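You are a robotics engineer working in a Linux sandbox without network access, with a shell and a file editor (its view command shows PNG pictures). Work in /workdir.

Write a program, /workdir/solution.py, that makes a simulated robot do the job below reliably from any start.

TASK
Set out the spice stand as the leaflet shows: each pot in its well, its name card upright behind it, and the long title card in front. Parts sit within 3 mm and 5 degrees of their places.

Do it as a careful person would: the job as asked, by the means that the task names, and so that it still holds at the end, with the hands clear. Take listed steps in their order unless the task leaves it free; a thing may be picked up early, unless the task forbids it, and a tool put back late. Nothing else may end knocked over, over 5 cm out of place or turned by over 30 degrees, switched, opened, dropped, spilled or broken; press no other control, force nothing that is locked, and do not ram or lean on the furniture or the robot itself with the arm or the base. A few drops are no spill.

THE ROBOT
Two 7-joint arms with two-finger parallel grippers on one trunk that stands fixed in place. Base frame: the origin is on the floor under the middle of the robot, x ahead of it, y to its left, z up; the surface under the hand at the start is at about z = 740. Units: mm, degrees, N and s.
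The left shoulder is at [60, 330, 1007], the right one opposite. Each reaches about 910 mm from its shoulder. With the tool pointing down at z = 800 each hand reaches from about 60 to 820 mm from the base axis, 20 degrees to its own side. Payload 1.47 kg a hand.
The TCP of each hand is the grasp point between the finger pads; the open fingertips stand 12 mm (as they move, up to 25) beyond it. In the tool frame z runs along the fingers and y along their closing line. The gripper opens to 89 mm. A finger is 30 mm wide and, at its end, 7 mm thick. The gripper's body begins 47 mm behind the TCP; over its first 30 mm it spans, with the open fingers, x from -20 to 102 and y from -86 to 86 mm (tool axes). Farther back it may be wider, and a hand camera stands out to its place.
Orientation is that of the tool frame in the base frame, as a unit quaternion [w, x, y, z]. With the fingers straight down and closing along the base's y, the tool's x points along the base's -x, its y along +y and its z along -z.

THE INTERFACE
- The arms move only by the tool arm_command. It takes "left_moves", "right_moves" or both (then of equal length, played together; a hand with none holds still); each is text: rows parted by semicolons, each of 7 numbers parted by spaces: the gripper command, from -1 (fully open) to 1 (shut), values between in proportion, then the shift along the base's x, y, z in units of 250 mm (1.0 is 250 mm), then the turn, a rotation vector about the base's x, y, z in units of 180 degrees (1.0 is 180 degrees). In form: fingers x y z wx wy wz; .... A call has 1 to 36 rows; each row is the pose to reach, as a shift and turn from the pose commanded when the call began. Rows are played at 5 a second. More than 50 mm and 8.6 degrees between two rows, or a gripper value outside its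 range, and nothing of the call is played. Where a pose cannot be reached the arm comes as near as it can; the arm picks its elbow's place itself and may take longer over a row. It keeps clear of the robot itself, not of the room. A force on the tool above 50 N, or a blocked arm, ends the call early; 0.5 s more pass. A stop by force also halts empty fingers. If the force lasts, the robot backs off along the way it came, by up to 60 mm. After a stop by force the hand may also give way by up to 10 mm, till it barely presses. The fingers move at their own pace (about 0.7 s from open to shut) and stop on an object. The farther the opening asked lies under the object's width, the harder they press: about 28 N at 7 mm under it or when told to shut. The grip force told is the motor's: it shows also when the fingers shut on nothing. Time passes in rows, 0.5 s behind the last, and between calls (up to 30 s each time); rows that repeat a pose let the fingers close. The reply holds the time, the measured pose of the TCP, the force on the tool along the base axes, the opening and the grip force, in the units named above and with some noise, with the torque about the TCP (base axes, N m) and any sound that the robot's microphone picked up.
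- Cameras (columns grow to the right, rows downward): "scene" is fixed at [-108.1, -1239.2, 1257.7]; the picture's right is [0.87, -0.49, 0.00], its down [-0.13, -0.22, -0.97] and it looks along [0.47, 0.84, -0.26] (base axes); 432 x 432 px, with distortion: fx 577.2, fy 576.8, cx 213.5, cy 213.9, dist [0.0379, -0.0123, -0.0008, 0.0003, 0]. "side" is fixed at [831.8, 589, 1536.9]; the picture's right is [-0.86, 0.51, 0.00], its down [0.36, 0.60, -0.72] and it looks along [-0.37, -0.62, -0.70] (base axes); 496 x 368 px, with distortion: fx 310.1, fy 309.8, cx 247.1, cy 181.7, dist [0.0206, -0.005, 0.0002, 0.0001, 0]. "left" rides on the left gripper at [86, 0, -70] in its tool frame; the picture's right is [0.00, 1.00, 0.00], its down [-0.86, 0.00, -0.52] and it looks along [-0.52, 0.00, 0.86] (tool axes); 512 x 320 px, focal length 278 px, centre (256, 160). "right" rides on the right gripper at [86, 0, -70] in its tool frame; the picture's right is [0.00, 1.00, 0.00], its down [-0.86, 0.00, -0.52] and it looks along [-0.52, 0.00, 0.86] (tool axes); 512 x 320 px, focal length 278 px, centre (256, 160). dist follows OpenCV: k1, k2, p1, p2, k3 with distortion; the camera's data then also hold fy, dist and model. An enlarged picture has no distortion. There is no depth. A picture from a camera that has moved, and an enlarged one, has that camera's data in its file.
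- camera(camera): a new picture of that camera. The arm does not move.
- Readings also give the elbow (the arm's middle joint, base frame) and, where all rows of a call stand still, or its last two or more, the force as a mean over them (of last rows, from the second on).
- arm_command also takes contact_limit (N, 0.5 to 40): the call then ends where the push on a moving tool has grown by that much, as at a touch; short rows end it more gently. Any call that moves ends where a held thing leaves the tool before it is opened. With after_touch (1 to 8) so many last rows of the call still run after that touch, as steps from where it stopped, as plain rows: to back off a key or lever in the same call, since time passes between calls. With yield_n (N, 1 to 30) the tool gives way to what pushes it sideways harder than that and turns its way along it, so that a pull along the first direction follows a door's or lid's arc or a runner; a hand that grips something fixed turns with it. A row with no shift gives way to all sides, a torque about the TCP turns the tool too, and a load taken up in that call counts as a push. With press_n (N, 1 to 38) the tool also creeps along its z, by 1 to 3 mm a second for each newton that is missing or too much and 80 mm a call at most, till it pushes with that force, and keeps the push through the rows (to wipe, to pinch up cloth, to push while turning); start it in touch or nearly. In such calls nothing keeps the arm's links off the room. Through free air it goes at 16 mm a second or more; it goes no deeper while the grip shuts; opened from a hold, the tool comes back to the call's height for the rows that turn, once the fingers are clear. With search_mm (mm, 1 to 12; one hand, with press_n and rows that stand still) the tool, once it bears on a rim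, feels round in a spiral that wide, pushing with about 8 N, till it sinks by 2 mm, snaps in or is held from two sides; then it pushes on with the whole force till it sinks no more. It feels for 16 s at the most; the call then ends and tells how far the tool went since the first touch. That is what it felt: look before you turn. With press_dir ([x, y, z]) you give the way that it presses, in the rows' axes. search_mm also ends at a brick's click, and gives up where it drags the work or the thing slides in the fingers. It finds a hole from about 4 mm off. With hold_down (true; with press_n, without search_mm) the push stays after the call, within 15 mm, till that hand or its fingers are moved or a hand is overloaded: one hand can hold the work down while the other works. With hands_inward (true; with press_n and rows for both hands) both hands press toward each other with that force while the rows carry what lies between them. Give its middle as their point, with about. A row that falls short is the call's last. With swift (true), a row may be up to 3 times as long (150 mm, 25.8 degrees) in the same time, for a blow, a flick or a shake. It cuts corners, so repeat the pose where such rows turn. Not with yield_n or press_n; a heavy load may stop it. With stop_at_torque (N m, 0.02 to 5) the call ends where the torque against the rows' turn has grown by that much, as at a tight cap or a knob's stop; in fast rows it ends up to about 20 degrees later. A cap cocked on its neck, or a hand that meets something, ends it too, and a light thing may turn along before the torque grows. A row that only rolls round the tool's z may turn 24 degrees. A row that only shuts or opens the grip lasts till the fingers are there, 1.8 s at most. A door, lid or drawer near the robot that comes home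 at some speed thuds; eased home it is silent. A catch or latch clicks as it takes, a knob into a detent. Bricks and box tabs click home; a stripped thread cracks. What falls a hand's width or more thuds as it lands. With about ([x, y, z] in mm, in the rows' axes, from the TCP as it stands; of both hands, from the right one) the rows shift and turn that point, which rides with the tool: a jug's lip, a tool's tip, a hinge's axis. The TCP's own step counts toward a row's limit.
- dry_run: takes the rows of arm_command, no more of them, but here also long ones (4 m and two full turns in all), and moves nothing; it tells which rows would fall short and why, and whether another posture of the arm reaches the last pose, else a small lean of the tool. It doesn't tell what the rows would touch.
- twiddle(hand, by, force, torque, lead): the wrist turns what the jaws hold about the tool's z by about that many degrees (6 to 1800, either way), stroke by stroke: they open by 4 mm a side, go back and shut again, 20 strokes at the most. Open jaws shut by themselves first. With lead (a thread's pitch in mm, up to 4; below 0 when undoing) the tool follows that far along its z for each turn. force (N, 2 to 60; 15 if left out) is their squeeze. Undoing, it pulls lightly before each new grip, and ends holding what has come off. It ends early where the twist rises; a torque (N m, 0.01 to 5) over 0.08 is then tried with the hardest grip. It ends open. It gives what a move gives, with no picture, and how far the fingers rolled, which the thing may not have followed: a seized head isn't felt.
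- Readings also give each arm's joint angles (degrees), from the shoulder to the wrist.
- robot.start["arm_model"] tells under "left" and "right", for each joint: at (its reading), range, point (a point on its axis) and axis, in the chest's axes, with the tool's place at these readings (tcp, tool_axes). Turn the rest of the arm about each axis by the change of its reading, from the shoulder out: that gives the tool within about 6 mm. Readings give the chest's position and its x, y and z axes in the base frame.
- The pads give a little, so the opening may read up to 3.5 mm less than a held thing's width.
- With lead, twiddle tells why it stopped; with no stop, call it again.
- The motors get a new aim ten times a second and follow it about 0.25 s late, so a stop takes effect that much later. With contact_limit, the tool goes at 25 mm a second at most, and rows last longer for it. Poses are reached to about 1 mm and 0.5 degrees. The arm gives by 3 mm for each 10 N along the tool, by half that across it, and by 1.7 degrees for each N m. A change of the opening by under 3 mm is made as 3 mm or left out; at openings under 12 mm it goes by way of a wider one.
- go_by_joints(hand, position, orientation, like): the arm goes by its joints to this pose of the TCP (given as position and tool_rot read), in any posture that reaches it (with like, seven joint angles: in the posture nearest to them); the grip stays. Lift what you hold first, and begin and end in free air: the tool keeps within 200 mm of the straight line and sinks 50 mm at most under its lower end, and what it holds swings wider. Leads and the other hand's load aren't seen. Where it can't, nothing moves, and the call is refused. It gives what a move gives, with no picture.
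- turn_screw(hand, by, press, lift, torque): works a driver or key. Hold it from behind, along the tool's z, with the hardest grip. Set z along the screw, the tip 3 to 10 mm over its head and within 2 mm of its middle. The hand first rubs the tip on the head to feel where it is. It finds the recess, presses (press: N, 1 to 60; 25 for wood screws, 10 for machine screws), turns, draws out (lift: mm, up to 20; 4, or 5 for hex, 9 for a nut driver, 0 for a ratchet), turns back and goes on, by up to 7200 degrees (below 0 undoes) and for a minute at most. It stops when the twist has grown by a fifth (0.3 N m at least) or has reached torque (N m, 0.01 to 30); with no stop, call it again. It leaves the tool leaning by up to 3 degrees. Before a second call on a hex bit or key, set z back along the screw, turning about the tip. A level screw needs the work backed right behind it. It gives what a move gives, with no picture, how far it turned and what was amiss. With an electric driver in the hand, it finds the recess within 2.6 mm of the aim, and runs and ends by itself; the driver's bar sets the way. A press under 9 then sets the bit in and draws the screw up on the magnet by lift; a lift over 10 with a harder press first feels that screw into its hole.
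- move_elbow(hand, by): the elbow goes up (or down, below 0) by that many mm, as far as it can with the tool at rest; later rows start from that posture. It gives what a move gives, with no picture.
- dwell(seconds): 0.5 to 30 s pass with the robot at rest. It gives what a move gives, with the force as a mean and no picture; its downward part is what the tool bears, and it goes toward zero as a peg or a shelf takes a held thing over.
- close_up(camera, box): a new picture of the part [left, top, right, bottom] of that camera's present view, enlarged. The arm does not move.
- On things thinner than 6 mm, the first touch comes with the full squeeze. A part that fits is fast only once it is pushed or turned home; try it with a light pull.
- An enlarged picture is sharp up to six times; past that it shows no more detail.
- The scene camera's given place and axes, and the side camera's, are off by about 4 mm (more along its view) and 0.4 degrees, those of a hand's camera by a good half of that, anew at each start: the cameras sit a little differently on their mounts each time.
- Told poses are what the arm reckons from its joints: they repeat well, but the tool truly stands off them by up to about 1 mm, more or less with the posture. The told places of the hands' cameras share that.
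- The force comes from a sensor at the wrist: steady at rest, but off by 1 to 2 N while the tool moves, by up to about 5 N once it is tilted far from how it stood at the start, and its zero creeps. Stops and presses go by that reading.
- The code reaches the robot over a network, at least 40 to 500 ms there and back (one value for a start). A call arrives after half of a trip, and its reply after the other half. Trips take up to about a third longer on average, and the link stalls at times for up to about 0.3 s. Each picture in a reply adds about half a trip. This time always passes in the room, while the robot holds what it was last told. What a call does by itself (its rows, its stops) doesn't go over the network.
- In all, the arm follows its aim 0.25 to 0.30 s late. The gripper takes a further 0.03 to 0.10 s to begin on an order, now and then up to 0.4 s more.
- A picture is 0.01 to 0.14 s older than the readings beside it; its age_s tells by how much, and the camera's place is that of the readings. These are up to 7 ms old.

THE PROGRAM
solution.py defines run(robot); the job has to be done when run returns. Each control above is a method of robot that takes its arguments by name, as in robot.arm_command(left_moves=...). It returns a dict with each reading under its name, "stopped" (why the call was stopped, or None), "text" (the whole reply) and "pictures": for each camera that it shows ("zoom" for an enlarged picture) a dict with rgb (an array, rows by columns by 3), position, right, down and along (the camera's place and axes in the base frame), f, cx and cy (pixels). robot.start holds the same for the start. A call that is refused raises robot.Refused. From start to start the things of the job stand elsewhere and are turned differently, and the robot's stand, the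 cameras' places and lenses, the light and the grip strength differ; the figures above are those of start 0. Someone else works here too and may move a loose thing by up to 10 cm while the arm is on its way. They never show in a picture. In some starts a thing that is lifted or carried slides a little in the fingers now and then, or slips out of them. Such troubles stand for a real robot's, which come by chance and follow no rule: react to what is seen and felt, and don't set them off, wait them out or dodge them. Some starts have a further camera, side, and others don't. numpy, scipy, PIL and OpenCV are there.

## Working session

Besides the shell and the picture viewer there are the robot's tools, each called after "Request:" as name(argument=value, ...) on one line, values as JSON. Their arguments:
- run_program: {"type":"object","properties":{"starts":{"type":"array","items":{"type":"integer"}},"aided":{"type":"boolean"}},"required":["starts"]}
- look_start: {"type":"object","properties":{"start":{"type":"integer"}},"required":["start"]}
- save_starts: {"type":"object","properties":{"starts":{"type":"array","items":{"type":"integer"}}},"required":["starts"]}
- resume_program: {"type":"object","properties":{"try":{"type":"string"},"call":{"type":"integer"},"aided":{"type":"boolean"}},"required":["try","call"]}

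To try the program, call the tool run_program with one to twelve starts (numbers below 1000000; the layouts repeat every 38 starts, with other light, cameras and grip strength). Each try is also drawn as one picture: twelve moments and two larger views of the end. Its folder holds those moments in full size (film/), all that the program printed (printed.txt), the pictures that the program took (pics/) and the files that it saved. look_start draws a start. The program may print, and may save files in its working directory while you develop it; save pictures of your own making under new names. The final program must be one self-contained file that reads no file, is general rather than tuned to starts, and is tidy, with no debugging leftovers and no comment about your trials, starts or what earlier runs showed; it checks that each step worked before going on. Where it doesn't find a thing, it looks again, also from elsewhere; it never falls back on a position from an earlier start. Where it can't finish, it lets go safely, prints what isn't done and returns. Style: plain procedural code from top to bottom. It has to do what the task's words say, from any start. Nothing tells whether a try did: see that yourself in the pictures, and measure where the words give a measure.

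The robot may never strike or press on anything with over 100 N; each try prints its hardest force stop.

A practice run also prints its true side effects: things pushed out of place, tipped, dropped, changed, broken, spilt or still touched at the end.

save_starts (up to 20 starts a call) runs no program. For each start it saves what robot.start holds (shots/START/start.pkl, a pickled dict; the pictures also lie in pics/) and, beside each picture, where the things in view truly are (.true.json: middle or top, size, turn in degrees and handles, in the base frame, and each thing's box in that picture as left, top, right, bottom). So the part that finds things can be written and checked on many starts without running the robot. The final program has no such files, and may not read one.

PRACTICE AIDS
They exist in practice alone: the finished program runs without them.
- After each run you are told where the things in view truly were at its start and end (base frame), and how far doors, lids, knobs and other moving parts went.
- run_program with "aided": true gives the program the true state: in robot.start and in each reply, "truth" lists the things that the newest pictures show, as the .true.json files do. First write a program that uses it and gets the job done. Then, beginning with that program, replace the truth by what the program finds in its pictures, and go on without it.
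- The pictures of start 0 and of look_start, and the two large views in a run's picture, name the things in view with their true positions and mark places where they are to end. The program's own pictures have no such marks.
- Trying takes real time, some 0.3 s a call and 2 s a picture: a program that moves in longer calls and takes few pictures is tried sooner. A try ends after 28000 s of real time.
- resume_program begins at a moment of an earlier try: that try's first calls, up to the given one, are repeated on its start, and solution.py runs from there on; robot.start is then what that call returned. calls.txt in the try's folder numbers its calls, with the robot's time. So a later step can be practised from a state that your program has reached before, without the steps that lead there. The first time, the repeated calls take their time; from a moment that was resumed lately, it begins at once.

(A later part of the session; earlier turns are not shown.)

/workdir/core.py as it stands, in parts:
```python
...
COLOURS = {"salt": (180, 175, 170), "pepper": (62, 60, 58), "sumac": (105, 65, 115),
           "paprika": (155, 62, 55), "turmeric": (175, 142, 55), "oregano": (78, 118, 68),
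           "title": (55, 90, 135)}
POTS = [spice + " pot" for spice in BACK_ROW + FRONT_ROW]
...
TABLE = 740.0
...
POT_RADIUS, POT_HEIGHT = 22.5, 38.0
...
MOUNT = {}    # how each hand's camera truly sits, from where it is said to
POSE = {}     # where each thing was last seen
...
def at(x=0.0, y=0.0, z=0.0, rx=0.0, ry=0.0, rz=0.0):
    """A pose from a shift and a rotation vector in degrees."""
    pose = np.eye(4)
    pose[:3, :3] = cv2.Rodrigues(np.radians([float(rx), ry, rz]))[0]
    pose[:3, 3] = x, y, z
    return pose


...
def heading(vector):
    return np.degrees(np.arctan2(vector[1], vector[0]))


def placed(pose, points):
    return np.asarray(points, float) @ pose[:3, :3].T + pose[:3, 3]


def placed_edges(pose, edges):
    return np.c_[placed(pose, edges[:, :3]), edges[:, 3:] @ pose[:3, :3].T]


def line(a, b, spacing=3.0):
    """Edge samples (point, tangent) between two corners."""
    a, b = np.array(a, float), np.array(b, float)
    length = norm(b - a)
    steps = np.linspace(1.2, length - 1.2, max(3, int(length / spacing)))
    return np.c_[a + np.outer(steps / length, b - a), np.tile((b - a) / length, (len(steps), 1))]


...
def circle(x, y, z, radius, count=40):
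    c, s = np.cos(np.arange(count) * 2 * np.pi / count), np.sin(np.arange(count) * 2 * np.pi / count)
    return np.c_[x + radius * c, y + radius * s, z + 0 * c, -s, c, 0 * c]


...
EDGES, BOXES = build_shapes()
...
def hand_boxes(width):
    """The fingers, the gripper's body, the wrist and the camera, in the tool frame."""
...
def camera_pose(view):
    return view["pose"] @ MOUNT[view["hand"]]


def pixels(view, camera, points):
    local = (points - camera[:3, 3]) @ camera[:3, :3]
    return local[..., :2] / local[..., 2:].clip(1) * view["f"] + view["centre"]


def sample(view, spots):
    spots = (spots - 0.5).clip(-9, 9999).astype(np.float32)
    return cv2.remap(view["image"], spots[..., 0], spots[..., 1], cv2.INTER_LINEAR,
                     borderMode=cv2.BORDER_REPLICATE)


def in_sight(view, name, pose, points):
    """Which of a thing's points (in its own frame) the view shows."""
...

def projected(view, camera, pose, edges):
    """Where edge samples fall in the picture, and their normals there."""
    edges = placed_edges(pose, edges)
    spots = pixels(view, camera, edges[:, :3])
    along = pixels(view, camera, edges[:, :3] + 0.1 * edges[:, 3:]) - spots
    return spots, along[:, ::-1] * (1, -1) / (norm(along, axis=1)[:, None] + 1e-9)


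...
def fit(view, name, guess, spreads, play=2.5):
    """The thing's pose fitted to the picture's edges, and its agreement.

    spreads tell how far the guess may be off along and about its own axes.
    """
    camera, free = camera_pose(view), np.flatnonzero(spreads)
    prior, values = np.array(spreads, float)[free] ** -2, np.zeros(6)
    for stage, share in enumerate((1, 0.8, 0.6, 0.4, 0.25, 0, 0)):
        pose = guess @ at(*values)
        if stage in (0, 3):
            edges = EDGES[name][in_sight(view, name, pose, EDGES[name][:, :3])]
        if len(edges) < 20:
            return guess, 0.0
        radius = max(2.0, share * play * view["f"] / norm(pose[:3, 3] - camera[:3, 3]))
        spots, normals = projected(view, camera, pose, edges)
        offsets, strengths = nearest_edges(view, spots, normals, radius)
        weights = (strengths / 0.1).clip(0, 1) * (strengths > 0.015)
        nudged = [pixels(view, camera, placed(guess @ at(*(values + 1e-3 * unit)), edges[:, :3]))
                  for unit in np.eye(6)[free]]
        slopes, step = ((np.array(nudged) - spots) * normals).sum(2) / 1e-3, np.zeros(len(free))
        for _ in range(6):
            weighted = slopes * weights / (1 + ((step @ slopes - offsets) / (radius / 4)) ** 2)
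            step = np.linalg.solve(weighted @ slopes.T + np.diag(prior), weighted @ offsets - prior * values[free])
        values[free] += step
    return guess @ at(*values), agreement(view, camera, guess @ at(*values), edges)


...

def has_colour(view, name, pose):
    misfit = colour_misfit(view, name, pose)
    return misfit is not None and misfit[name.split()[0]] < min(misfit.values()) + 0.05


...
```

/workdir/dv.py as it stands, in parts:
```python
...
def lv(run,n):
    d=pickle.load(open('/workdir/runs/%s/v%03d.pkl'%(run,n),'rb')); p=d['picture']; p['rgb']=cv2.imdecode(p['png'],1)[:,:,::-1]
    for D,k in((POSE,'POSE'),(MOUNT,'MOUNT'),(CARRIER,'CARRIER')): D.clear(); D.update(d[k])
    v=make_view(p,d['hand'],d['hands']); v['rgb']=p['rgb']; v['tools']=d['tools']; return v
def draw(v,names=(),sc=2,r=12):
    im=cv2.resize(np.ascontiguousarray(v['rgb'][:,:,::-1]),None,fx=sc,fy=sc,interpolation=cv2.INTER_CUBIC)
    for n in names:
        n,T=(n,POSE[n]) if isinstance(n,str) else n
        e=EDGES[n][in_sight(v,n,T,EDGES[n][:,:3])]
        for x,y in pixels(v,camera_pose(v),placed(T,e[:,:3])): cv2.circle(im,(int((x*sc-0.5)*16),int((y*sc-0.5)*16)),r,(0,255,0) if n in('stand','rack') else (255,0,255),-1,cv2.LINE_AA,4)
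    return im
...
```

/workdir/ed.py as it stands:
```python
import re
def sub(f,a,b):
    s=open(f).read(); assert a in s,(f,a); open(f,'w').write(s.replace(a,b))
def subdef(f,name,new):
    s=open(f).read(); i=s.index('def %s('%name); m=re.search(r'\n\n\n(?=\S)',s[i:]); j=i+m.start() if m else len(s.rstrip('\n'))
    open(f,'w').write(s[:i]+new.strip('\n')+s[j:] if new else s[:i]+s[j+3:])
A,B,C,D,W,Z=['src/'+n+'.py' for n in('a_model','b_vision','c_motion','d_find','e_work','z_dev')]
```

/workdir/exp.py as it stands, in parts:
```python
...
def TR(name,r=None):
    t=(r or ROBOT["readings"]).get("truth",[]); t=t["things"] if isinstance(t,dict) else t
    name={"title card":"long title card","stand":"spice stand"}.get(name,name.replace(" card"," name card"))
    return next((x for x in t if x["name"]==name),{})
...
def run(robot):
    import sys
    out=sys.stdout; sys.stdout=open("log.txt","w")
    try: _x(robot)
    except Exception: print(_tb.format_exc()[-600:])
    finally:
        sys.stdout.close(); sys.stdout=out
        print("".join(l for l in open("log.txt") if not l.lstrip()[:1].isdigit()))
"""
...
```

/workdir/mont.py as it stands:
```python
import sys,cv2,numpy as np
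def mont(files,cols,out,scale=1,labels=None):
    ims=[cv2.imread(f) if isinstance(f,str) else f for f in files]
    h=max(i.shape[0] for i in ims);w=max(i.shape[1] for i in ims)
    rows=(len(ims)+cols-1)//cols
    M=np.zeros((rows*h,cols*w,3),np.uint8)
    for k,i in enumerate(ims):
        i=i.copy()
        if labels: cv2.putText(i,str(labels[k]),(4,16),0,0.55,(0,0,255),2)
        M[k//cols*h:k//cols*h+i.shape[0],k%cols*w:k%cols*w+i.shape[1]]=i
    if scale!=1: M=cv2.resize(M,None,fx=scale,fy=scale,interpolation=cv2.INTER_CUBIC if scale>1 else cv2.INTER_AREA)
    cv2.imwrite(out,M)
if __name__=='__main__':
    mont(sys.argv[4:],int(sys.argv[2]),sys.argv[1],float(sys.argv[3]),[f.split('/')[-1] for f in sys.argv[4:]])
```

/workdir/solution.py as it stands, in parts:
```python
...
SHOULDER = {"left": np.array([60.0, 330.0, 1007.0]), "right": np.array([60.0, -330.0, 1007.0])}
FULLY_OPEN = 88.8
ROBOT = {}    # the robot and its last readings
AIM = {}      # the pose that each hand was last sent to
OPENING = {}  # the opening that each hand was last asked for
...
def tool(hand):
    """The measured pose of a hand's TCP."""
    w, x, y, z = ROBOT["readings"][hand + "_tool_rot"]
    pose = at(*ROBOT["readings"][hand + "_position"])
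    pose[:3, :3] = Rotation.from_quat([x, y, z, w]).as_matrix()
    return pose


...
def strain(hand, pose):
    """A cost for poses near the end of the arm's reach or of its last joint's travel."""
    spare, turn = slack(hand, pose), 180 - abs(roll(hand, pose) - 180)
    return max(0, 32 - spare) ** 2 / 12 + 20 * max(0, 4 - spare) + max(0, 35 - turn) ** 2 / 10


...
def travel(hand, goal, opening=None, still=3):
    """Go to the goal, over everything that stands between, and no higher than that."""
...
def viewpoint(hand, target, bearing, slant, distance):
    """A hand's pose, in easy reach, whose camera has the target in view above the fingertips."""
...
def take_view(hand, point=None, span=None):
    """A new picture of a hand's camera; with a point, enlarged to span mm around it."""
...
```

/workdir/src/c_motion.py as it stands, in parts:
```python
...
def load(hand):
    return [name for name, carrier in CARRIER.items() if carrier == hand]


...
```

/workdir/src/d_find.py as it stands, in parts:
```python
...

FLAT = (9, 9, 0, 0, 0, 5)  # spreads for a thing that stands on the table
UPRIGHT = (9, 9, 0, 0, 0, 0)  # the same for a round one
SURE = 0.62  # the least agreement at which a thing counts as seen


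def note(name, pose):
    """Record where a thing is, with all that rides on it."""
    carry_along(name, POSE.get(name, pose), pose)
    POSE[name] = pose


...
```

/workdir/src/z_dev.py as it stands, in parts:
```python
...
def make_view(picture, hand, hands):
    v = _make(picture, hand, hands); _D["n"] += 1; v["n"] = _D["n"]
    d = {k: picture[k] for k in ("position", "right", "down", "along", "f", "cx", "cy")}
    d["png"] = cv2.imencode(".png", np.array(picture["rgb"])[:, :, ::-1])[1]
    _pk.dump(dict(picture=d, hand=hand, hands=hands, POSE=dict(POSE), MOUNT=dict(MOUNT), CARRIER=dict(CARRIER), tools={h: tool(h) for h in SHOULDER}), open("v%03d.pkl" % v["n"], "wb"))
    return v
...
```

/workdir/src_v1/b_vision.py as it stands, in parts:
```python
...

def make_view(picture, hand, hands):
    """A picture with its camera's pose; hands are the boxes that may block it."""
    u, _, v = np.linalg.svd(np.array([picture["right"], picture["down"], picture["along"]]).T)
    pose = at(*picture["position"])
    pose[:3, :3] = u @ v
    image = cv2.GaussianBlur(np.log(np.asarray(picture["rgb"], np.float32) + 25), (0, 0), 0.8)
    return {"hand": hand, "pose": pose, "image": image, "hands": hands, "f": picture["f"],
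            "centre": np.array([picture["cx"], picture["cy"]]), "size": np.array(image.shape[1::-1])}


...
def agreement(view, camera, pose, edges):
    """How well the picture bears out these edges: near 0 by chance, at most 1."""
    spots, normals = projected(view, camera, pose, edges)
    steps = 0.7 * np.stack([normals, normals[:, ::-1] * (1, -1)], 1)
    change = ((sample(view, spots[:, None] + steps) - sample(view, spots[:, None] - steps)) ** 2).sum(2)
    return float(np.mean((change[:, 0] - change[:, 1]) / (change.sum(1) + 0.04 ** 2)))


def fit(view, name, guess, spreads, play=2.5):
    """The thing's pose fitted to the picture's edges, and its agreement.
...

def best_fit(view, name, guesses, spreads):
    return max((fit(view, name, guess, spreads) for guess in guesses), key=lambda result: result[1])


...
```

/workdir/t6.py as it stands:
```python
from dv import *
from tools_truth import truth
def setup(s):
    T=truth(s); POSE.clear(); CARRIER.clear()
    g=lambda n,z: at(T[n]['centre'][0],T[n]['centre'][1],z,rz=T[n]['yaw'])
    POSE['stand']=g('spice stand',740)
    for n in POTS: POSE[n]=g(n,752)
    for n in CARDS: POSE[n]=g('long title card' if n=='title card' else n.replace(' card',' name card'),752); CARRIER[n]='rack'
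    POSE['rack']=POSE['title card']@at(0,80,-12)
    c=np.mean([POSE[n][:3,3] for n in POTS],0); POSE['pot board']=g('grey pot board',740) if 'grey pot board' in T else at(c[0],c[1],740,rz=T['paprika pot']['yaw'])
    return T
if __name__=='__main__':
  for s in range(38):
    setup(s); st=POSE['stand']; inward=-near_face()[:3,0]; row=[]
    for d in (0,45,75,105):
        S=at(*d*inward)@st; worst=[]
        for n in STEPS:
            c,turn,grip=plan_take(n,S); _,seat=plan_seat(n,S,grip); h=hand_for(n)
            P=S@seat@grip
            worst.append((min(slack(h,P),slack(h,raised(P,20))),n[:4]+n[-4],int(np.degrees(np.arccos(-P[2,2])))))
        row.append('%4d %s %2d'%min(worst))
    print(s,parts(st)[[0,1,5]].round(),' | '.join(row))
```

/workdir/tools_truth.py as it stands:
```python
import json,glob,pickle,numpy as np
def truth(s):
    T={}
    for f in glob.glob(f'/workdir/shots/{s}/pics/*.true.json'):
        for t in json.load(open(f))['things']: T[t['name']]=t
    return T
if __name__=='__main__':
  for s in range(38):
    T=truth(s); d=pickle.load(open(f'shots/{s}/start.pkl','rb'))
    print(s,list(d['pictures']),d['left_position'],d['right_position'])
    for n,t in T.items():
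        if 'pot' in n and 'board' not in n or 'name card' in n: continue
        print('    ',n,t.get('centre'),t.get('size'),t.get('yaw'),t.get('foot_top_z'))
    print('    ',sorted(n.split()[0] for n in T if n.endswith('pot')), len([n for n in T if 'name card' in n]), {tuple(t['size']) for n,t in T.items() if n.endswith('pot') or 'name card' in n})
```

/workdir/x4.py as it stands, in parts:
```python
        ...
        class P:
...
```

```bash
cd /workdir && ls runs/025_start1/pics | tail -4; python3 - <<'E'
from mont import mont
import glob
fs=[sorted(glob.glob('runs/025_start%d/pics/*left.png'%s))[-1] for s in (1,31,6,32)]
mont(fs,2,'v/a.png',1.55,[1,31,6,32])
import pickle
d=pickle.load(open('shots/1/start.pkl','rb'))
for j in d['arm_model']['left']['joints'] if 'joints' in d['arm_model']['left'] else d['arm_model']['left'].items(): print(j)
E
```

```text
089_left.json
089_left.png
101_left.json
101_left.png
('at', [-50.11, -14.83, 1.43, 124.8, 0.38, 69.93, 131.11])
('range', [[-175.0, 175.0], [-116.0, 118.0], [-175.0, 175.0], [-3.0, 181.0], [-175.0, 175.0], [-95.0, 178.0], [-175.0, 175.0]])
('point', [[60.0, 330.0, 0.0], [60.0, 330.0, 0.0], [11.9, 272.5, 283.2], [45.4, 310.5, 296.7], [275.0, 572.6, 252.5], [275.0, 572.6, 252.5], [325.1, 629.9, 155.7]])
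('axis', [[0.0, 0.0, -1.0], [-0.7673, 0.6413, 0.0], [0.1642, 0.1964, -0.9667], [-0.7516, 0.6596, 0.0064], [-0.6184, -0.7078, 0.3415], [-0.753, 0.658, 0.0002], [-0.001, -0.0015, 1.0]])
('slides', [False, False, False, False, False, False, False])
('tcp', [325.3, 630.1, 5.9])
('tool_axes', [[-1.0, 0.0006, -0.001], [0.0006, 1.0, 0.0015], [0.001, 0.0015, -1.0]])
```

View /workdir/v/a.png

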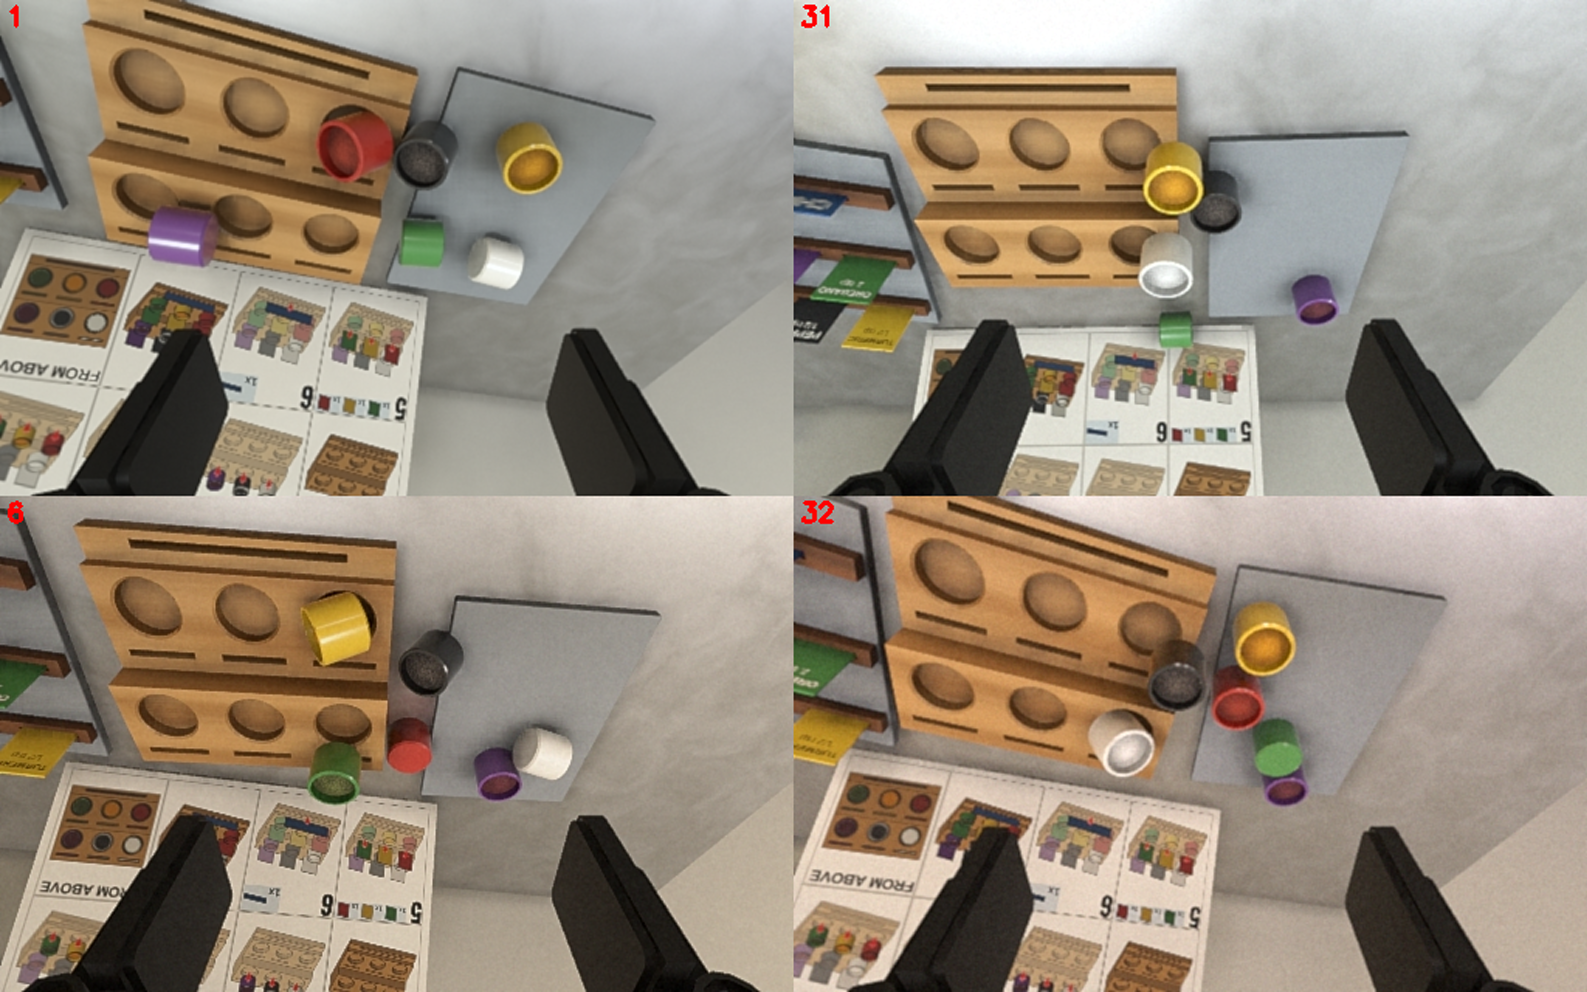

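```bash
cd /workdir && cat > e8.py <<'E'
from ed import *
sub(B,'''def projected(view, camera, pose, edges):''','''def outline(view, name, pose):
    """The thing's edges that the view shows; for a pot, with the two flanks of its wall."""
    edges = EDGES[name]
    if name in POTS:
        eye = placed(inv(pose), camera_pose(view)[:3, 3])
        span = np.degrees(np.arccos(POT_RADIUS / max(POT_RADIUS, norm(eye[:2]))))
        flank = line((POT_RADIUS, 0, 2), (POT_RADIUS, 0, POT_HEIGHT - 1), 4 / max(0.01, norm(eye[:2]) / norm(eye)))
        edges = np.vstack([edges] + [placed_edges(at(rz=heading(eye) + turn), flank) for turn in (-span, span)])
    return edges[in_sight(view, name, pose, edges[:, :3])]


def projected(view, camera, pose, edges):''')
sub(B,"edges = EDGES[name][in_sight(view, name, pose, EDGES[name][:, :3])]","edges = outline(view, name, pose)")
subdef(B,"has_colour",'''
def blobs(view, name, spot, count):
    """Points on the lines of sight to what has about a pot's size and this one's colour."""
    camera = camera_pose(view)
    x, y = (grid.ravel() for grid in np.meshgrid(*[np.arange(-280, 281, 4)] * 2))
    centres = placed(spot, np.c_[x, y, 45 + 0 * x])
    across = np.cross(centres - camera[:3, 3], camera[:3, 0])
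    axes = np.stack([across, np.cross(centres - camera[:3, 3], across)], 1)
    spokes = circle(0, 0, 0, 1, 16)[:, :2] @ (axes / norm(axes, axis=2, keepdims=True))
    spots = [pixels(view, camera, centres[:, None] + radius * spokes) for radius in (7, 13, *range(16, 35, 3))]
    rings = np.array([sample(view, ring) for ring in spots])
    bounded = (norm(np.diff(rings[2:], axis=0), axis=3).max(0) / 0.2).clip(0, 1).mean(1)
    difference = rings[:2] - np.log(np.add(COLOURS[name.split()[0]], 25))
    misfit = norm(difference - 0.8 * difference.mean(3, keepdims=True), axis=3).clip(0.1, 0.5).mean((0, 2))
    score = np.where(((spots[1] > 0) & (spots[1] < view["size"])).all((1, 2)), bounded - 3 * misfit, -9)
    for _ in range(count):
        best = centres[score.argmax()]
        score[norm(centres - best, axis=1) < 30] = -9
        yield best
''')
E
python3 e8.py && cat > t9.py <<'E'
from dv import *
import json,re
from t6 import setup
def pic(f,hand='left'):
    p=json.load(open(f[:-3]+'json')); p['rgb']=cv2.imread(f)[:,:,::-1]; return p
TRUE={1:dict(salt=(739,310,774,90),pepper=(643,210,770,21),sumac=(734,37,818,90),paprika=(640,152,785,38),turmeric=(623,289,771,0),oregano=(732,232,774,89)),
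31:dict(salt=(646,34,815,0),pepper=(611,77,771,0),sumac=(748,191,771,0),turmeric=(573,42,789,0),oregano=(812,37,763,90)),
6:dict(salt=(704,334,775,90),pepper=(627,205,766,27),sumac=(745,304,771,0),paprika=(732,207,759,180),turmeric=(600,125,784,64),oregano=(725,138,815,0)),
32:dict(salt=(693,188,810,31),pepper=(628,221,789,0),sumac=(739,362,771,0),paprika=(649,279,771,0),turmeric=(589,281,771,0),oregano=(698,337,771,180))}
def load_(s):
    f=sorted(glob.glob('runs/025_start%d/pics/*left.png'%s))[-1]; p=pic(f)
    setup(s)
    if s==31: POSE['stand']=at(599,-66,740,rz=-91)
    for n in POTS: del POSE[n]
    MOUNT['left']=at(); v=make_view(p,'left',[]); v['rgb']=p['rgb']
    T=v['pose']@inv(at(86,0,-70)@at(ry=-31.2)@at(rz=90)); v['hands']=[(T@a,b) for a,b in hand_boxes(88)]
    return v,at(*POSE['stand'][:2,3]+(0,120),TABLE)
if __name__=='__main__':
  for s in TRUE:
    v,spot=load_(s); eye=v['pose'][:3,3]
    for sp,t in TRUE[s].items():
        t0=time.time(); B=list(blobs(v,sp+' pot',spot,6)); u=np.array(t[:3])-eye; u/=norm(u)
        print(s,sp,[int(norm(np.cross(b-eye,u))) for b in B],'%.1f'%(time.time()-t0))
E
python3 t9.py
```

```text
1 salt [8, 186, 276, 103, 332, 111] 0.3
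1 pepper [7, 309, 44, 376, 289, 380] 0.2
1 sumac [10, 22, 124, 19, 19, 133] 0.2
1 paprika [2, 29, 27, 254, 301, 89] 0.2
1 turmeric [3, 396, 176, 259, 191, 172] 0.2
1 oregano [3, 291, 132, 199, 26, 155] 0.2
31 salt [9, 256, 12, 254, 110, 257] 0.2
31 pepper [5, 256, 20, 305, 304, 253] 0.2
31 sumac [12, 8, 109, 385, 379, 218] 0.2
31 turmeric [0, 300, 25, 26, 119, 205] 0.2
31 oregano [0, 17, 53, 23, 91, 109] 0.3
6 salt [8, 386, 306, 154, 212, 352] 0.3
6 pepper [10, 18, 323, 109, 307, 269] 0.2
6 sumac [12, 10, 363, 33, 101, 288] 0.2
6 paprika [3, 234, 20, 310, 137, 210] 0.2
6 turmeric [6, 23, 141, 97, 25, 90] 0.2
6 oregano [4, 20, 95, 82, 105, 37] 0.2
32 salt [15, 211, 215, 70, 108, 232] 0.2
32 pepper [13, 22, 315, 254, 329, 268] 0.2
32 sumac [14, 345, 110, 288, 322, 106] 0.2
32 paprika [9, 361, 235, 164, 378, 74] 0.3
32 turmeric [4, 244, 150, 271, 190, 420] 0.2
32 oregano [9, 351, 13, 358, 30, 261] 0.2
```

```bash
cd /workdir && cat >> src/b_vision.py <<'E'


def fit_tumbled(view, name, centre):
    """A pot in any attitude about this point, and its agreement."""
    turns = [at()] + [at(rz=turn) @ at(ry=tilt) for tilt, step in ((35, 60), (70, 40), (110, 40), (145, 60), (180, 360))
                      for turn in range(0, 360, step)]
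    pose, _ = best_fit(view, name, [at(*centre) @ turn @ at(z=-POT_HEIGHT / 2) for turn in turns], TUMBLED, 11)
    if placed(inv(pose), camera_pose(view)[:3, 3])[2] < POT_HEIGHT / 2:
        pose = pose @ OVERTURNED
    open_end, shut_end = (fit(view, name, guess, TUMBLED) for guess in (pose, pose @ OVERTURNED))
    mouth = circle(0, 0, POT_HEIGHT, 19.5)
    print('   mouth %.2f q %.2f %.2f'%(agreement(view, camera_pose(view), open_end[0], mouth),open_end[1],shut_end[1]),end=' ')
    return open_end if agreement(view, camera_pose(view), open_end[0], mouth) > 0.45 else shut_end
E
cat > e9.py <<'E'
from ed import *
subdef(B,"best_fit",'''def best_fit(view, name, guesses, spreads, play=2.5):
    return max((fit(view, name, guess, spreads, play) for guess in guesses), key=lambda result: result[1])
''')
sub(B,'''

def make_view(''','''

FLAT = (9, 9, 0, 0, 0, 5)  # spreads for a thing that stands on the table
UPRIGHT = (9, 9, 0, 0, 0, 0)  # the same for a round one
TUMBLED = (12, 12, 12, 15, 15, 0)  # for a round one that may lie in any way
OVERTURNED = at(z=POT_HEIGHT, rx=180)
SURE = 0.62  # the least agreement at which a thing counts as seen


def make_view(''')
sub(D,'''FLAT = (9, 9, 0, 0, 0, 5)  # spreads for a thing that stands on the table
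UPRIGHT = (9, 9, 0, 0, 0, 0)  # the same for a round one
SURE = 0.62  # the least agreement at which a thing counts as seen


''','')
E
python3 e9.py; cat > t10.py <<'E'
from t9 import *
ims=[]
for s in TRUE:
    v,spot=load_(s); L=[]
    for sp,t in TRUE[s].items():
        t0=time.time(); b=next(blobs(v,sp+' pot',spot,1)); P,q=fit_tumbled(v,sp+' pot',b); L.append((sp+' pot',P))
        e=placed(P,(0,0,19))-t[:3]; u=np.array(t[:3])-v['pose'][:3,3]; u/=norm(u)
        print(s,sp,'lat %.1f depth %.1f'%(norm(np.cross(e,u)),e@u),'tilt %d true %d'%(np.degrees(np.arccos(P[2,2])),t[3]),'%.1fs'%(time.time()-t0))
    ims.append(draw(v,L,1.55,10))
mont(ims,2,'v/a.png',1)
E
python3 t10.py
```

```text
   mouth 0.52 q 0.57 0.71 1 salt lat 2.3 depth -3.0 tilt 90 true 90 0.5s
   mouth 0.94 q 0.88 0.82 1 pepper lat 3.0 depth 6.1 tilt 17 true 21 0.4s
   mouth 0.69 q 0.48 0.45 1 sumac lat 8.9 depth 50.6 tilt 43 true 90 0.4s
   mouth 0.97 q 0.89 0.83 1 paprika lat 3.0 depth 3.7 tilt 36 true 38 0.4s
   mouth 0.99 q 0.96 0.91 1 turmeric lat 2.8 depth 0.6 tilt 2 true 0 0.4s
   mouth 0.82 q 0.67 0.51 1 oregano lat 1.9 depth -5.8 tilt 95 true 89 0.4s
   mouth 0.65 q 0.70 0.82 31 salt lat 2.0 depth 36.7 tilt 6 true 0 0.4s
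   mouth 0.86 q 0.67 0.41 31 pepper lat 2.8 depth -2.6 tilt 1 true 0 0.4s
   mouth 0.97 q 0.84 0.77 31 sumac lat 5.0 depth -8.5 tilt 2 true 0 0.4s
   mouth 0.98 q 0.96 0.90 31 turmeric lat 2.1 depth 4.0 tilt 0 true 0 0.5s
   mouth 0.30 q 0.42 0.53 31 oregano lat 2.3 depth -24.1 tilt 119 true 90 0.4s
   mouth 0.38 q 0.58 0.79 6 salt lat 2.2 depth -11.0 tilt 128 true 90 0.4s
   mouth 0.85 q 0.86 0.83 6 pepper lat 3.5 depth 6.9 tilt 26 true 27 0.4s
   mouth 0.97 q 0.91 0.76 6 sumac lat 4.5 depth 4.3 tilt 0 true 0 0.4s
   mouth 0.80 q 0.77 0.82 6 paprika lat 4.3 depth -17.7 tilt 1 true 180 0.4s
   mouth 0.43 q 0.49 0.49 6 turmeric lat 1.1 depth -1.6 tilt 130 true 64 0.4s
   mouth 0.79 q 0.80 0.77 6 oregano lat 5.1 depth 35.5 tilt 4 true 0 0.4s
   mouth 0.70 q 0.88 0.93 32 salt lat 8.2 depth 38.0 tilt 33 true 31 0.4s
   mouth 0.84 q 0.80 0.63 32 pepper lat 5.4 depth 12.0 tilt 4 true 0 0.4s
   mouth 0.93 q 0.92 0.72 32 sumac lat 5.4 depth 27.8 tilt 5 true 0 0.4s
   mouth 0.97 q 0.90 0.79 32 paprika lat 4.3 depth 11.4 tilt 2 true 0 0.4s
   mouth 0.77 q 0.70 0.74 32 turmeric lat 1.9 depth -3.3 tilt 20 true 0 0.5s
   mouth 0.67 q 0.77 0.81 32 oregano lat 4.1 depth 4.4 tilt 2 true 180 0.4s
```

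```bash
cd /workdir && for s in 1 31 6 32; do tail -1 runs/025_start$s/calls.txt | cut -c1-80; done; cat > x5.py <<'E'

def run(robot):
    ROBOT.update(robot=robot, readings=robot.start)
    for hand in SHOULDER:
        AIM[hand], OPENING[hand], MOUNT[hand] = tool(hand), FULLY_OPEN, at()
    r=[robot.camera(camera=c) for c in ("left","scene")]
    T={n:TR(n,r[0]) or TR(n,r[1]) for n in POTS+["stand"]}
    POSE["stand"]=at(*T["stand"]["centre"][:2],740,rz=T["stand"]["yaw"])
    for n in POTS:
        if not T[n]: continue
        c=np.array(T[n]["centre"])
        for b in (-75,0,75):
            p=viewpoint("left",c,b,35,230)
            if strain("left",p)>30: p=viewpoint("left",c,b/2,35,230)
            travel("left",p)
            v=take_view("left",c,150)
            print("V",v["n"],n,c.tolist(),T[n]["tilt"])
E
python3 exp.py 024_start1 1 x5.py dev; sed -i 's/print("".join(l for l in open("log.txt") if not l.lstrip()\[:1\].isdigit()))/print(open("log.txt").read()[-200:])/' solution.py
```

```text
77 171.5 s camera
75 172.8 s camera
69 168.4 s camera
68 167.8 s camera
```

Request:
resume_program(try="025_start1", call=77, aided=true)

```text
start 1: the program ran to its end; ended at 308 s after 50 calls; force stops 0; side effects: none; picture: runs/026_start1/film.png
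truly, at the start (base frame, mm): spice stand middle [682.0, 75.0, 768.0], turned -91.0 degrees; paprika pot middle [698.0, 262.0, 771.0], turned -89.0 degrees; paprika name card middle [770.0, -283.0, 785.0], turned -86.0 degrees; turmeric pot middle [616.0, 342.0, 771.0], turned -89.0 degrees; turmeric name card middle [761.0, -140.0, 785.0], turned -86.0 degrees; oregano pot middle [781.0, 257.0, 771.0], turned -99.0 degrees; oregano name card middle [681.0, -145.0, 785.0], turned -86.0 degrees; salt pot middle [696.0, 344.0, 771.0], turned -89.0 degrees; salt name card middle [690.0, -289.0, 785.0], turned -86.0 degrees; pepper pot middle [618.0, 261.0, 771.0], turned -89.0 degrees; pepper name card middle [766.0, -212.0, 785.0], turned -86.0 degrees; sumac pot middle [776.0, 345.0, 771.0], turned -89.0 degrees; sumac name card middle [686.0, -217.0, 785.0], turned -86.0 degrees; long title card middle [606.0, -222.0, 771.0], turned -86.0 degrees; blue lead middle [606.0, -610.0, 743.0]; red lead middle [606.0, -460.0, 743.0]
truly, at the end (base frame, mm): spice stand middle [682.0, 75.0, 768.0], turned -91.0 degrees; paprika pot middle [640.0, 152.0, 785.0], turned -21.0 degrees; paprika name card middle [770.0, -283.0, 785.0], turned -86.0 degrees; turmeric pot middle [623.0, 289.0, 771.0], turned -90.0 degrees; turmeric name card middle [761.0, -140.0, 785.0], turned -86.0 degrees; oregano pot middle [732.0, 232.0, 774.0], turned -166.0 degrees; oregano name card middle [681.0, -145.0, 785.0], turned -86.0 degrees; salt pot middle [738.0, 311.0, 774.0], turned -5.0 degrees; salt name card middle [690.0, -289.0, 785.0], turned -86.0 degrees; pepper pot middle [642.0, 210.0, 770.0], turned -101.0 degrees; pepper name card middle [766.0, -212.0, 785.0], turned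 -86.0 degrees; sumac pot middle [734.0, 37.0, 818.0], turned -178.0 degrees; sumac name card middle [686.0, -217.0, 785.0], turned -86.0 degrees; long title card middle [606.0, -222.0, 771.0], turned -86.0 degrees; grey pot board middle [697.0, 303.0, 746.0], turned -89.0 degrees; spice stand leaflet middle [934.0, 65.0, 873.0], turned -90.0 degrees
 29 21]  
V 17 oregano pot [732.0, 232.0, 774.0] 89
 307.9   mv l [724. 202. 916.] e [ 0.   0.1 -0.2] 0.2 sl 31 roll 87 w 88.3 F [ 0. -0. -1.] j [14 46  3]  
V 18 oregano pot [732.0, 232.0, 774.0] 89
```

Request:
resume_program(try="025_start6", call=69, aided=true)

```text
start 6: the program ran to its end; ended at 308 s after 50 calls; force stops 0; side effects: none; picture: runs/027_start6/film.png
truly, at the start (base frame, mm): spice stand middle [652.0, 60.0, 768.0], turned -84.0 degrees; paprika pot middle [676.0, 275.0, 771.0], turned -151.0 degrees; paprika name card middle [772.0, -286.0, 785.0], turned -90.0 degrees; turmeric pot middle [604.0, 344.0, 771.0], turned -84.0 degrees; turmeric name card middle [772.0, -142.0, 785.0], turned -90.0 degrees; oregano pot middle [782.0, 278.0, 771.0], turned -164.0 degrees; oregano name card middle [692.0, -142.0, 785.0], turned -90.0 degrees; salt pot middle [683.0, 352.0, 771.0], turned -84.0 degrees; salt name card middle [692.0, -286.0, 785.0], turned -90.0 degrees; pepper pot middle [612.0, 262.0, 771.0], turned -84.0 degrees; pepper name card middle [772.0, -214.0, 785.0], turned -90.0 degrees; sumac pot middle [751.0, 352.0, 771.0], turned 161.0 degrees; sumac name card middle [692.0, -214.0, 785.0], turned -90.0 degrees; long title card middle [612.0, -214.0, 771.0], turned -90.0 degrees; blue lead middle [606.0, -610.0, 743.0]; yellow lead middle [606.0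, -760.0, 743.0]
truly, at the end (base frame, mm): spice stand middle [652.0, 60.0, 768.0], turned -84.0 degrees; paprika pot middle [732.0, 207.0, 759.0], turned -26.0 degrees; paprika name card middle [772.0, -286.0, 785.0], turned -90.0 degrees; turmeric pot middle [600.0, 125.0, 784.0], turned -54.0 degrees; turmeric name card middle [772.0, -142.0, 785.0], turned -90.0 degrees; oregano pot middle [725.0, 138.0, 815.0], turned 86.0 degrees; oregano name card middle [692.0, -142.0, 785.0], turned -90.0 degrees; salt pot middle [704.0, 334.0, 775.0], turned -12.0 degrees; salt name card middle [692.0, -286.0, 785.0], turned -90.0 degrees; pepper pot middle [627.0, 205.0, 766.0], turned -86.0 degrees; pepper name card middle [772.0, -214.0, 785.0], turned -90.0 degrees; sumac pot middle [745.0, 304.0, 771.0], turned 152.0 degrees; sumac name card middle [692.0, -214.0, 785.0], turned -90.0 degrees; long title card middle [612.0, -214.0, 771.0], turned -90.0 degrees; spice stand leaflet middle [932.0, 54.0, 873.0], turned -90.0 degrees; red lead middle [606.0, -460.0, 743.0]
 5 30 17]  
V 17 oregano pot [725.0, 138.0, 815.0] 0
 307.8   mv l [703. 112. 955.] e [-0.1 -0.1  0.2] 0.2 sl 35 roll 96 w 88.5 F [-0.  0. -1.] j [24 42 -1]  
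V 18 oregano pot [725.0, 138.0, 815.0] 0
```

Request:
resume_program(try="025_start32", call=68, aided=true)

```text
start 32: the program ran to its end; ended at 314 s after 50 calls; force stops 0; side effects: none; picture: runs/028_start32/film.png
truly, at the start (base frame, mm): spice stand middle [646.0, 117.0, 768.0], turned -93.0 degrees; paprika pot middle [663.0, 305.0, 771.0], turned -84.0 degrees; paprika name card middle [759.0, -216.0, 785.0], turned -95.0 degrees; turmeric pot middle [575.0, 378.0, 771.0], turned -84.0 degrees; turmeric name card middle [773.0, -73.0, 785.0], turned -95.0 degrees; oregano pot middle [743.0, 313.0, 771.0], turned -84.0 degrees; oregano name card middle [693.0, -66.0, 785.0], turned -95.0 degrees; salt pot middle [655.0, 386.0, 771.0], turned -84.0 degrees; salt name card middle [680.0, -209.0, 785.0], turned -95.0 degrees; pepper pot middle [584.0, 296.0, 771.0], turned -84.0 degrees; pepper name card middle [766.0, -145.0, 785.0], turned -95.0 degrees; sumac pot middle [743.0, 399.0, 771.0], turned 39.0 degrees; sumac name card middle [686.0, -137.0, 785.0], turned -95.0 degrees; long title card middle [607.0, -130.0, 771.0], turned -95.0 degrees; blue lead middle [606.0, -560.0, 743.0]; red lead middle [606.0, -410.0, 743.0]
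truly, at the end (base frame, mm): spice stand middle [646.0, 117.0, 768.0], turned -93.0 degrees; paprika pot middle [649.0, 279.0, 771.0], turned -83.0 degrees; paprika name card middle [759.0, -216.0, 785.0], turned -95.0 degrees; turmeric pot middle [589.0, 281.0, 771.0], turned -91.0 degrees; turmeric name card middle [773.0, -73.0, 785.0], turned -95.0 degrees; oregano pot middle [698.0, 337.0, 771.0], turned 87.0 degrees; oregano name card middle [693.0, -66.0, 785.0], turned -95.0 degrees; salt pot middle [693.0, 188.0, 810.0], turned -101.0 degrees; salt name card middle [680.0, -209.0, 785.0], turned -95.0 degrees; pepper pot middle [628.0, 221.0, 789.0], turned -90.0 degrees; pepper name card middle [766.0, -145.0, 785.0], turned -95.0 degrees; sumac pot middle [739.0, 362.0, 771.0], turned 41.0 degrees; sumac name card middle [686.0, -137.0, 785.0], turned -95.0 degrees; long title card middle [607.0, -130.0, 771.0], turned -95.0 degrees; grey pot board middle [659.0, 346.0, 746.0], turned -84.0 degrees; red lead middle [606.0, -410.0, 743.0]
 -43]  
V 17 oregano pot [698.0, 337.0, 771.0] 180
 313.7   mv l [690. 306. 913.] e [ 0.1 -0.  -0.5] 0.4 sl 86 roll 79 w 88.9 F [ 0. -1.  0.] j [ 4 32  4]  
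V 18 oregano pot [698.0, 337.0, 771.0] 180
```

```bash
cd /workdir && cat > t11.py <<'E'
from dv import *
import re
RUNS=['026_start1','027_start6','028_start32']
def cases():
    for r in RUNS:
        for l in open('runs/%s/log.txt'%r):
            m=re.match(r'V (\d+) (\w+ pot) (\[.*\]) (\d+)',l)
            if m: yield r,int(m[1]),m[2],np.array(eval(m[3])),int(m[4])
if __name__=='__main__':
    ims=[];lab=[]
    for r,n,name,c,tilt in cases():
        v=lv(r,n); u=pixels(v,v['pose'],c); s=v['f']*42/230
        im=cv2.getRectSubPix(np.ascontiguousarray(v['rgb'][:,:,::-1]),(int(2*s),int(2*s)),tuple(u.tolist())); ims.append(cv2.resize(im,(170,170))); lab.append(tilt)
    print(v['size'],v['f'])
    mont(ims,9,'v/a.png',1,lab)
E
python3 t11.py
```

```text
[512 320] 807.3
```

View /workdir/v/a.png

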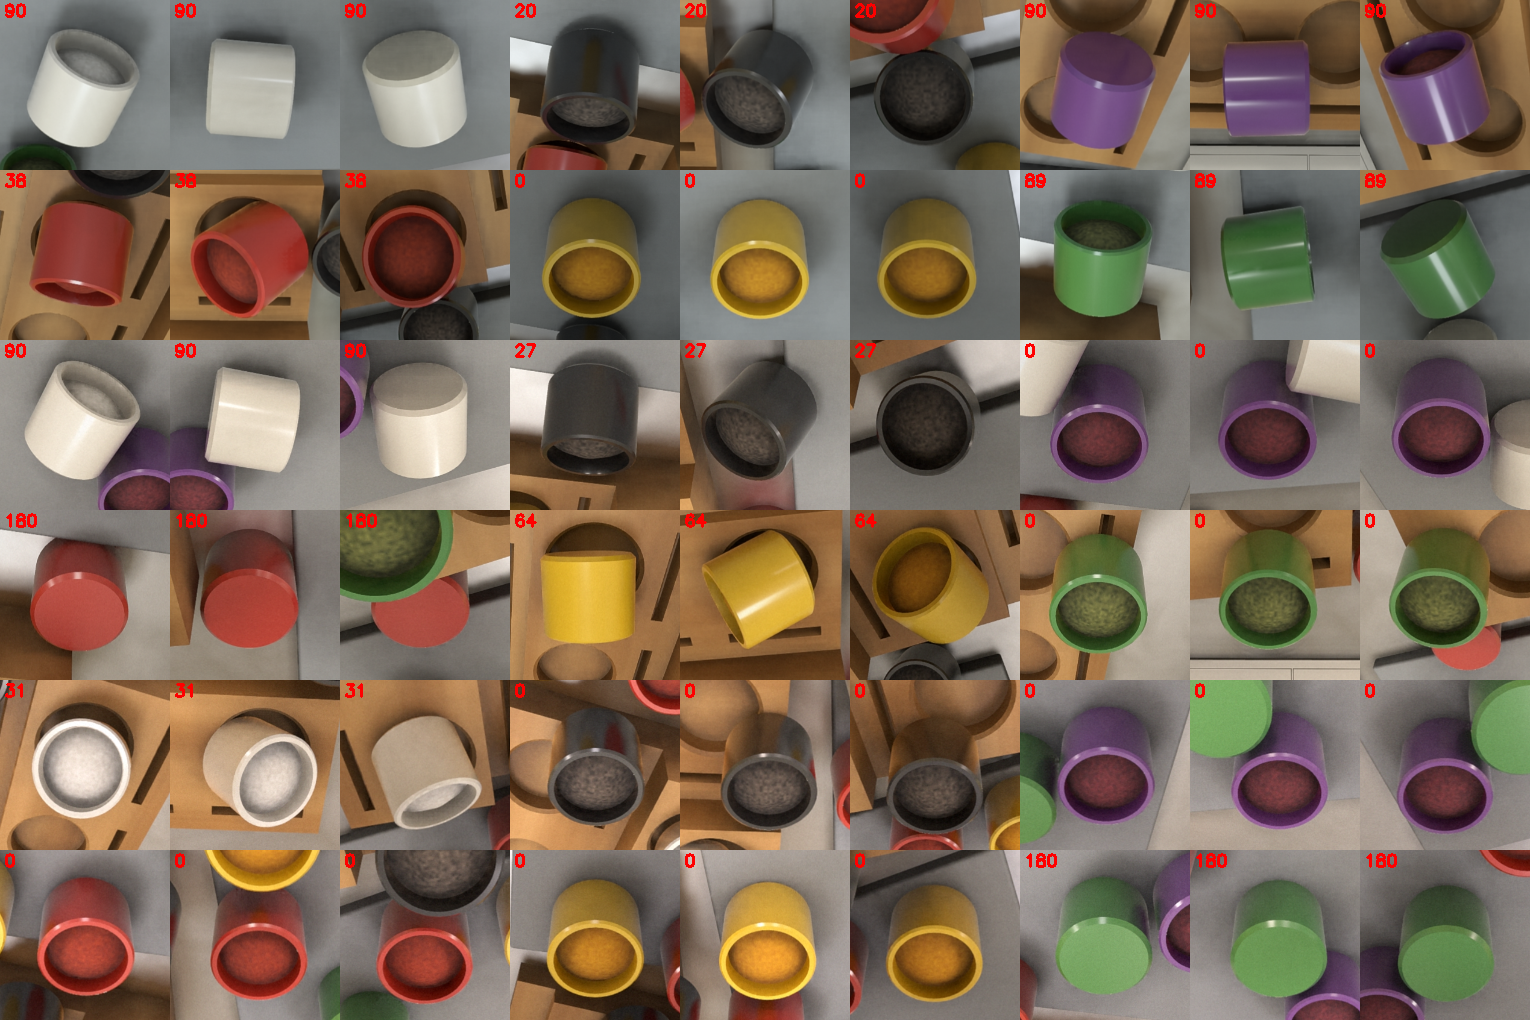

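```bash
cd /workdir && cat > e10.py <<'E'
from ed import *
sub(B,'''def blobs(view, name, spot, count):
    """Points on the lines of sight to what has about a pot's size and this one's colour."""
    camera = camera_pose(view)
    x, y = (grid.ravel() for grid in np.meshgrid(*[np.arange(-280, 281, 4)] * 2))
    centres = placed(spot, np.c_[x, y, 45 + 0 * x])
''','''def blobs(view, name, around, reach, count):
    """Points, level with a given one, before what has a pot's size and this one's colour."""
    camera = camera_pose(view)
    x, y = (grid.ravel() for grid in np.meshgrid(*[np.arange(-reach, reach + 1, 4)] * 2))
    centres = around + np.c_[x, y, 0 * x]
''')
subdef(B,"fit_tumbled",'''
def fit_tumbled(view, name, centre):
    """A pot in any attitude about this point, and its agreement. Its shut end is the plain one."""
    turns = [at(rz=turn) @ at(ry=tilt) for tilt, step in ((0, 360), (35, 60), (70, 30), (110, 30), (145, 60), (180, 360))
             for turn in range(0, 360, step)]
    pose, _ = best_fit(view, name, [at(*centre) @ turn @ at(z=-POT_HEIGHT / 2) for turn in turns], TUMBLED, 9)
    eye = camera_pose(view)[:3, 3]
    if placed(inv(pose), eye)[2] < POT_HEIGHT / 2:
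        pose = pose @ OVERTURNED
    end = placed(pose, np.vstack([circle(0, 0, POT_HEIGHT, radius) for radius in (6, 12, 15, 18)])[:, :3])
    shades = sample(view, pixels(view, camera_pose(view), end)[None])[0].mean(1)
    global SP; SP=np.ptp(np.percentile(shades, (15, 85)))
    if np.ptp(np.percentile(shades, (15, 85))) < 0.07:
        pose = pose @ OVERTURNED
    ray = placed(pose, (0, 0, POT_HEIGHT / 2)) - eye
    return best_fit(view, name, [at(*k * ray) @ pose for k in (0, -0.06, 0.06, -0.12)], TUMBLED)
''')
E
python3 e10.py; cat > t12.py <<'E'
from t11 import *
import dv
rng=np.random.default_rng(0); row=''
for k,(r,n,name,c,tilt) in enumerate(cases()):
    v=lv(r,n); b=next(blobs(v,name,c+rng.normal(0,8,3),40,1)); P,q=fit_tumbled(v,name,b)
    e=placed(P,(0,0,19))-c; u=c-v['pose'][:3,3]; u/=norm(u)
    if k%3==0: row='%-8s %3d'%(name[:-4],tilt)
    row+=' | l%4.1f d%5.1f t%3d q%.2f cos%5.2f sp%.2f'%(norm(np.cross(e,u)),e@u,np.degrees(np.arccos(P[2,2])),q,-u@P[:3,2],dv.SP)
    if k%3==2: print(row)
E
python3 t12.py
```

```text
salt      90 | l10.2 d 14.0 t 43 q0.38 cos 0.99 sp0.41 | l 2.7 d-15.0 t 89 q0.60 cos 0.07 sp0.12 | l 4.1 d -7.3 t 92 q0.50 cos 0.52 sp0.08
pepper    20 | l 2.5 d -0.2 t 19 q0.71 cos 0.59 sp0.83 | l 3.7 d  1.8 t 22 q0.67 cos 0.70 sp0.76 | l 9.7 d  9.2 t 33 q0.74 cos 0.99 sp0.41
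sumac     90 | l19.9 d 21.4 t 63 q0.27 cos 0.89 sp0.14 | l 7.6 d 23.1 t102 q0.55 cos 0.38 sp0.10 | l 4.1 d -2.6 t 89 q0.92 cos 0.46 sp0.45
paprika   38 | l 2.0 d  0.7 t 37 q0.90 cos 0.31 sp0.48 | l 3.2 d  0.5 t 38 q0.90 cos 0.66 sp0.47 | l 5.1 d  1.0 t 37 q0.95 cos 1.00 sp0.47
turmeric   0 | l 2.1 d -0.6 t  0 q0.95 cos 0.82 sp0.50 | l 3.3 d  0.2 t  0 q0.96 cos 0.82 sp0.44 | l 4.2 d -0.6 t  0 q0.95 cos 0.82 sp0.54
oregano   89 | l 2.8 d -1.6 t 92 q0.70 cos 0.54 sp0.34 | l 3.3 d  0.5 t 90 q0.65 cos 0.07 sp0.31 | l 3.7 d  5.7 t 81 q0.61 cos-0.39 sp0.04
salt      90 | l 2.4 d  0.5 t 89 q0.84 cos 0.51 sp0.30 | l 2.0 d -1.1 t 89 q0.59 cos 0.12 sp0.29 | l 3.1 d -3.9 t 88 q0.67 cos 0.60 sp0.19
pepper    27 | l 7.6 d 11.7 t 29 q0.43 cos 0.99 sp0.11 | l 2.8 d  0.2 t 26 q0.85 cos 0.70 sp0.73 | l 7.4 d-14.6 t 12 q0.57 cos 0.92 sp0.41
sumac      0 | l 2.8 d -0.4 t 39 q0.45 cos 1.00 sp0.41 | l 5.9 d  2.0 t  6 q0.55 cos 0.75 sp0.25 | l 3.3 d  1.9 t  6 q0.68 cos 0.75 sp0.57
paprika  180 | l 7.2 d  4.8 t 42 q0.38 cos 0.98 sp0.19 | l 2.1 d-30.8 t 41 q0.53 cos 0.99 sp0.34 | l 3.1 d -0.7 t 40 q0.45 cos 0.99 sp0.66
turmeric  64 | l 1.0 d-14.1 t117 q0.50 cos 0.12 sp0.22 | l 5.5 d-12.7 t 22 q0.29 cos 0.66 sp0.56 | l15.6 d 24.1 t 58 q0.35 cos 0.86 sp0.64
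oregano    0 | l 3.1 d  3.3 t  6 q0.67 cos 0.76 sp0.58 | l 3.9 d -0.3 t  0 q0.89 cos 0.82 sp0.53 | l 3.2 d -0.8 t  0 q0.91 cos 0.81 sp0.70
salt      31 | l 4.4 d  5.5 t 41 q0.94 cos 0.99 sp0.51 | l 3.4 d  3.1 t 31 q0.96 cos 0.84 sp0.42 | l 4.6 d  4.1 t 30 q0.95 cos 0.49 sp0.49
pepper     0 | l 7.5 d-12.0 t 71 q0.45 cos 0.08 sp0.28 | l 9.1 d  3.7 t 49 q0.32 cos 0.92 sp0.34 | l11.4 d 29.8 t  7 q0.43 cos 0.87 sp0.85
sumac      0 | l 4.9 d 25.8 t  8 q0.60 cos 0.73 sp0.32 | l 7.7 d 29.2 t  4 q0.50 cos 0.82 sp0.31 | l 8.6 d-19.0 t 72 q0.32 cos 0.77 sp0.40
paprika    0 | l 1.2 d  2.4 t  0 q0.92 cos 0.82 sp0.64 | l 3.9 d  4.2 t  0 q0.89 cos 0.82 sp0.47 | l 5.6 d  6.2 t  0 q0.81 cos 0.83 sp0.68
turmeric   0 | l 2.2 d  4.7 t  6 q0.75 cos 0.75 sp0.53 | l 3.7 d  6.2 t  6 q0.79 cos 0.76 sp0.43 | l 2.2 d 14.6 t 14 q0.65 cos 0.66 sp0.33
oregano  180 | l15.3 d 68.6 t141 q0.57 cos-0.99 sp0.05 | l 3.2 d  2.3 t179 q0.82 cos-0.83 sp0.04 | l 5.0 d  3.4 t179 q0.85 cos-0.83 sp0.06
```

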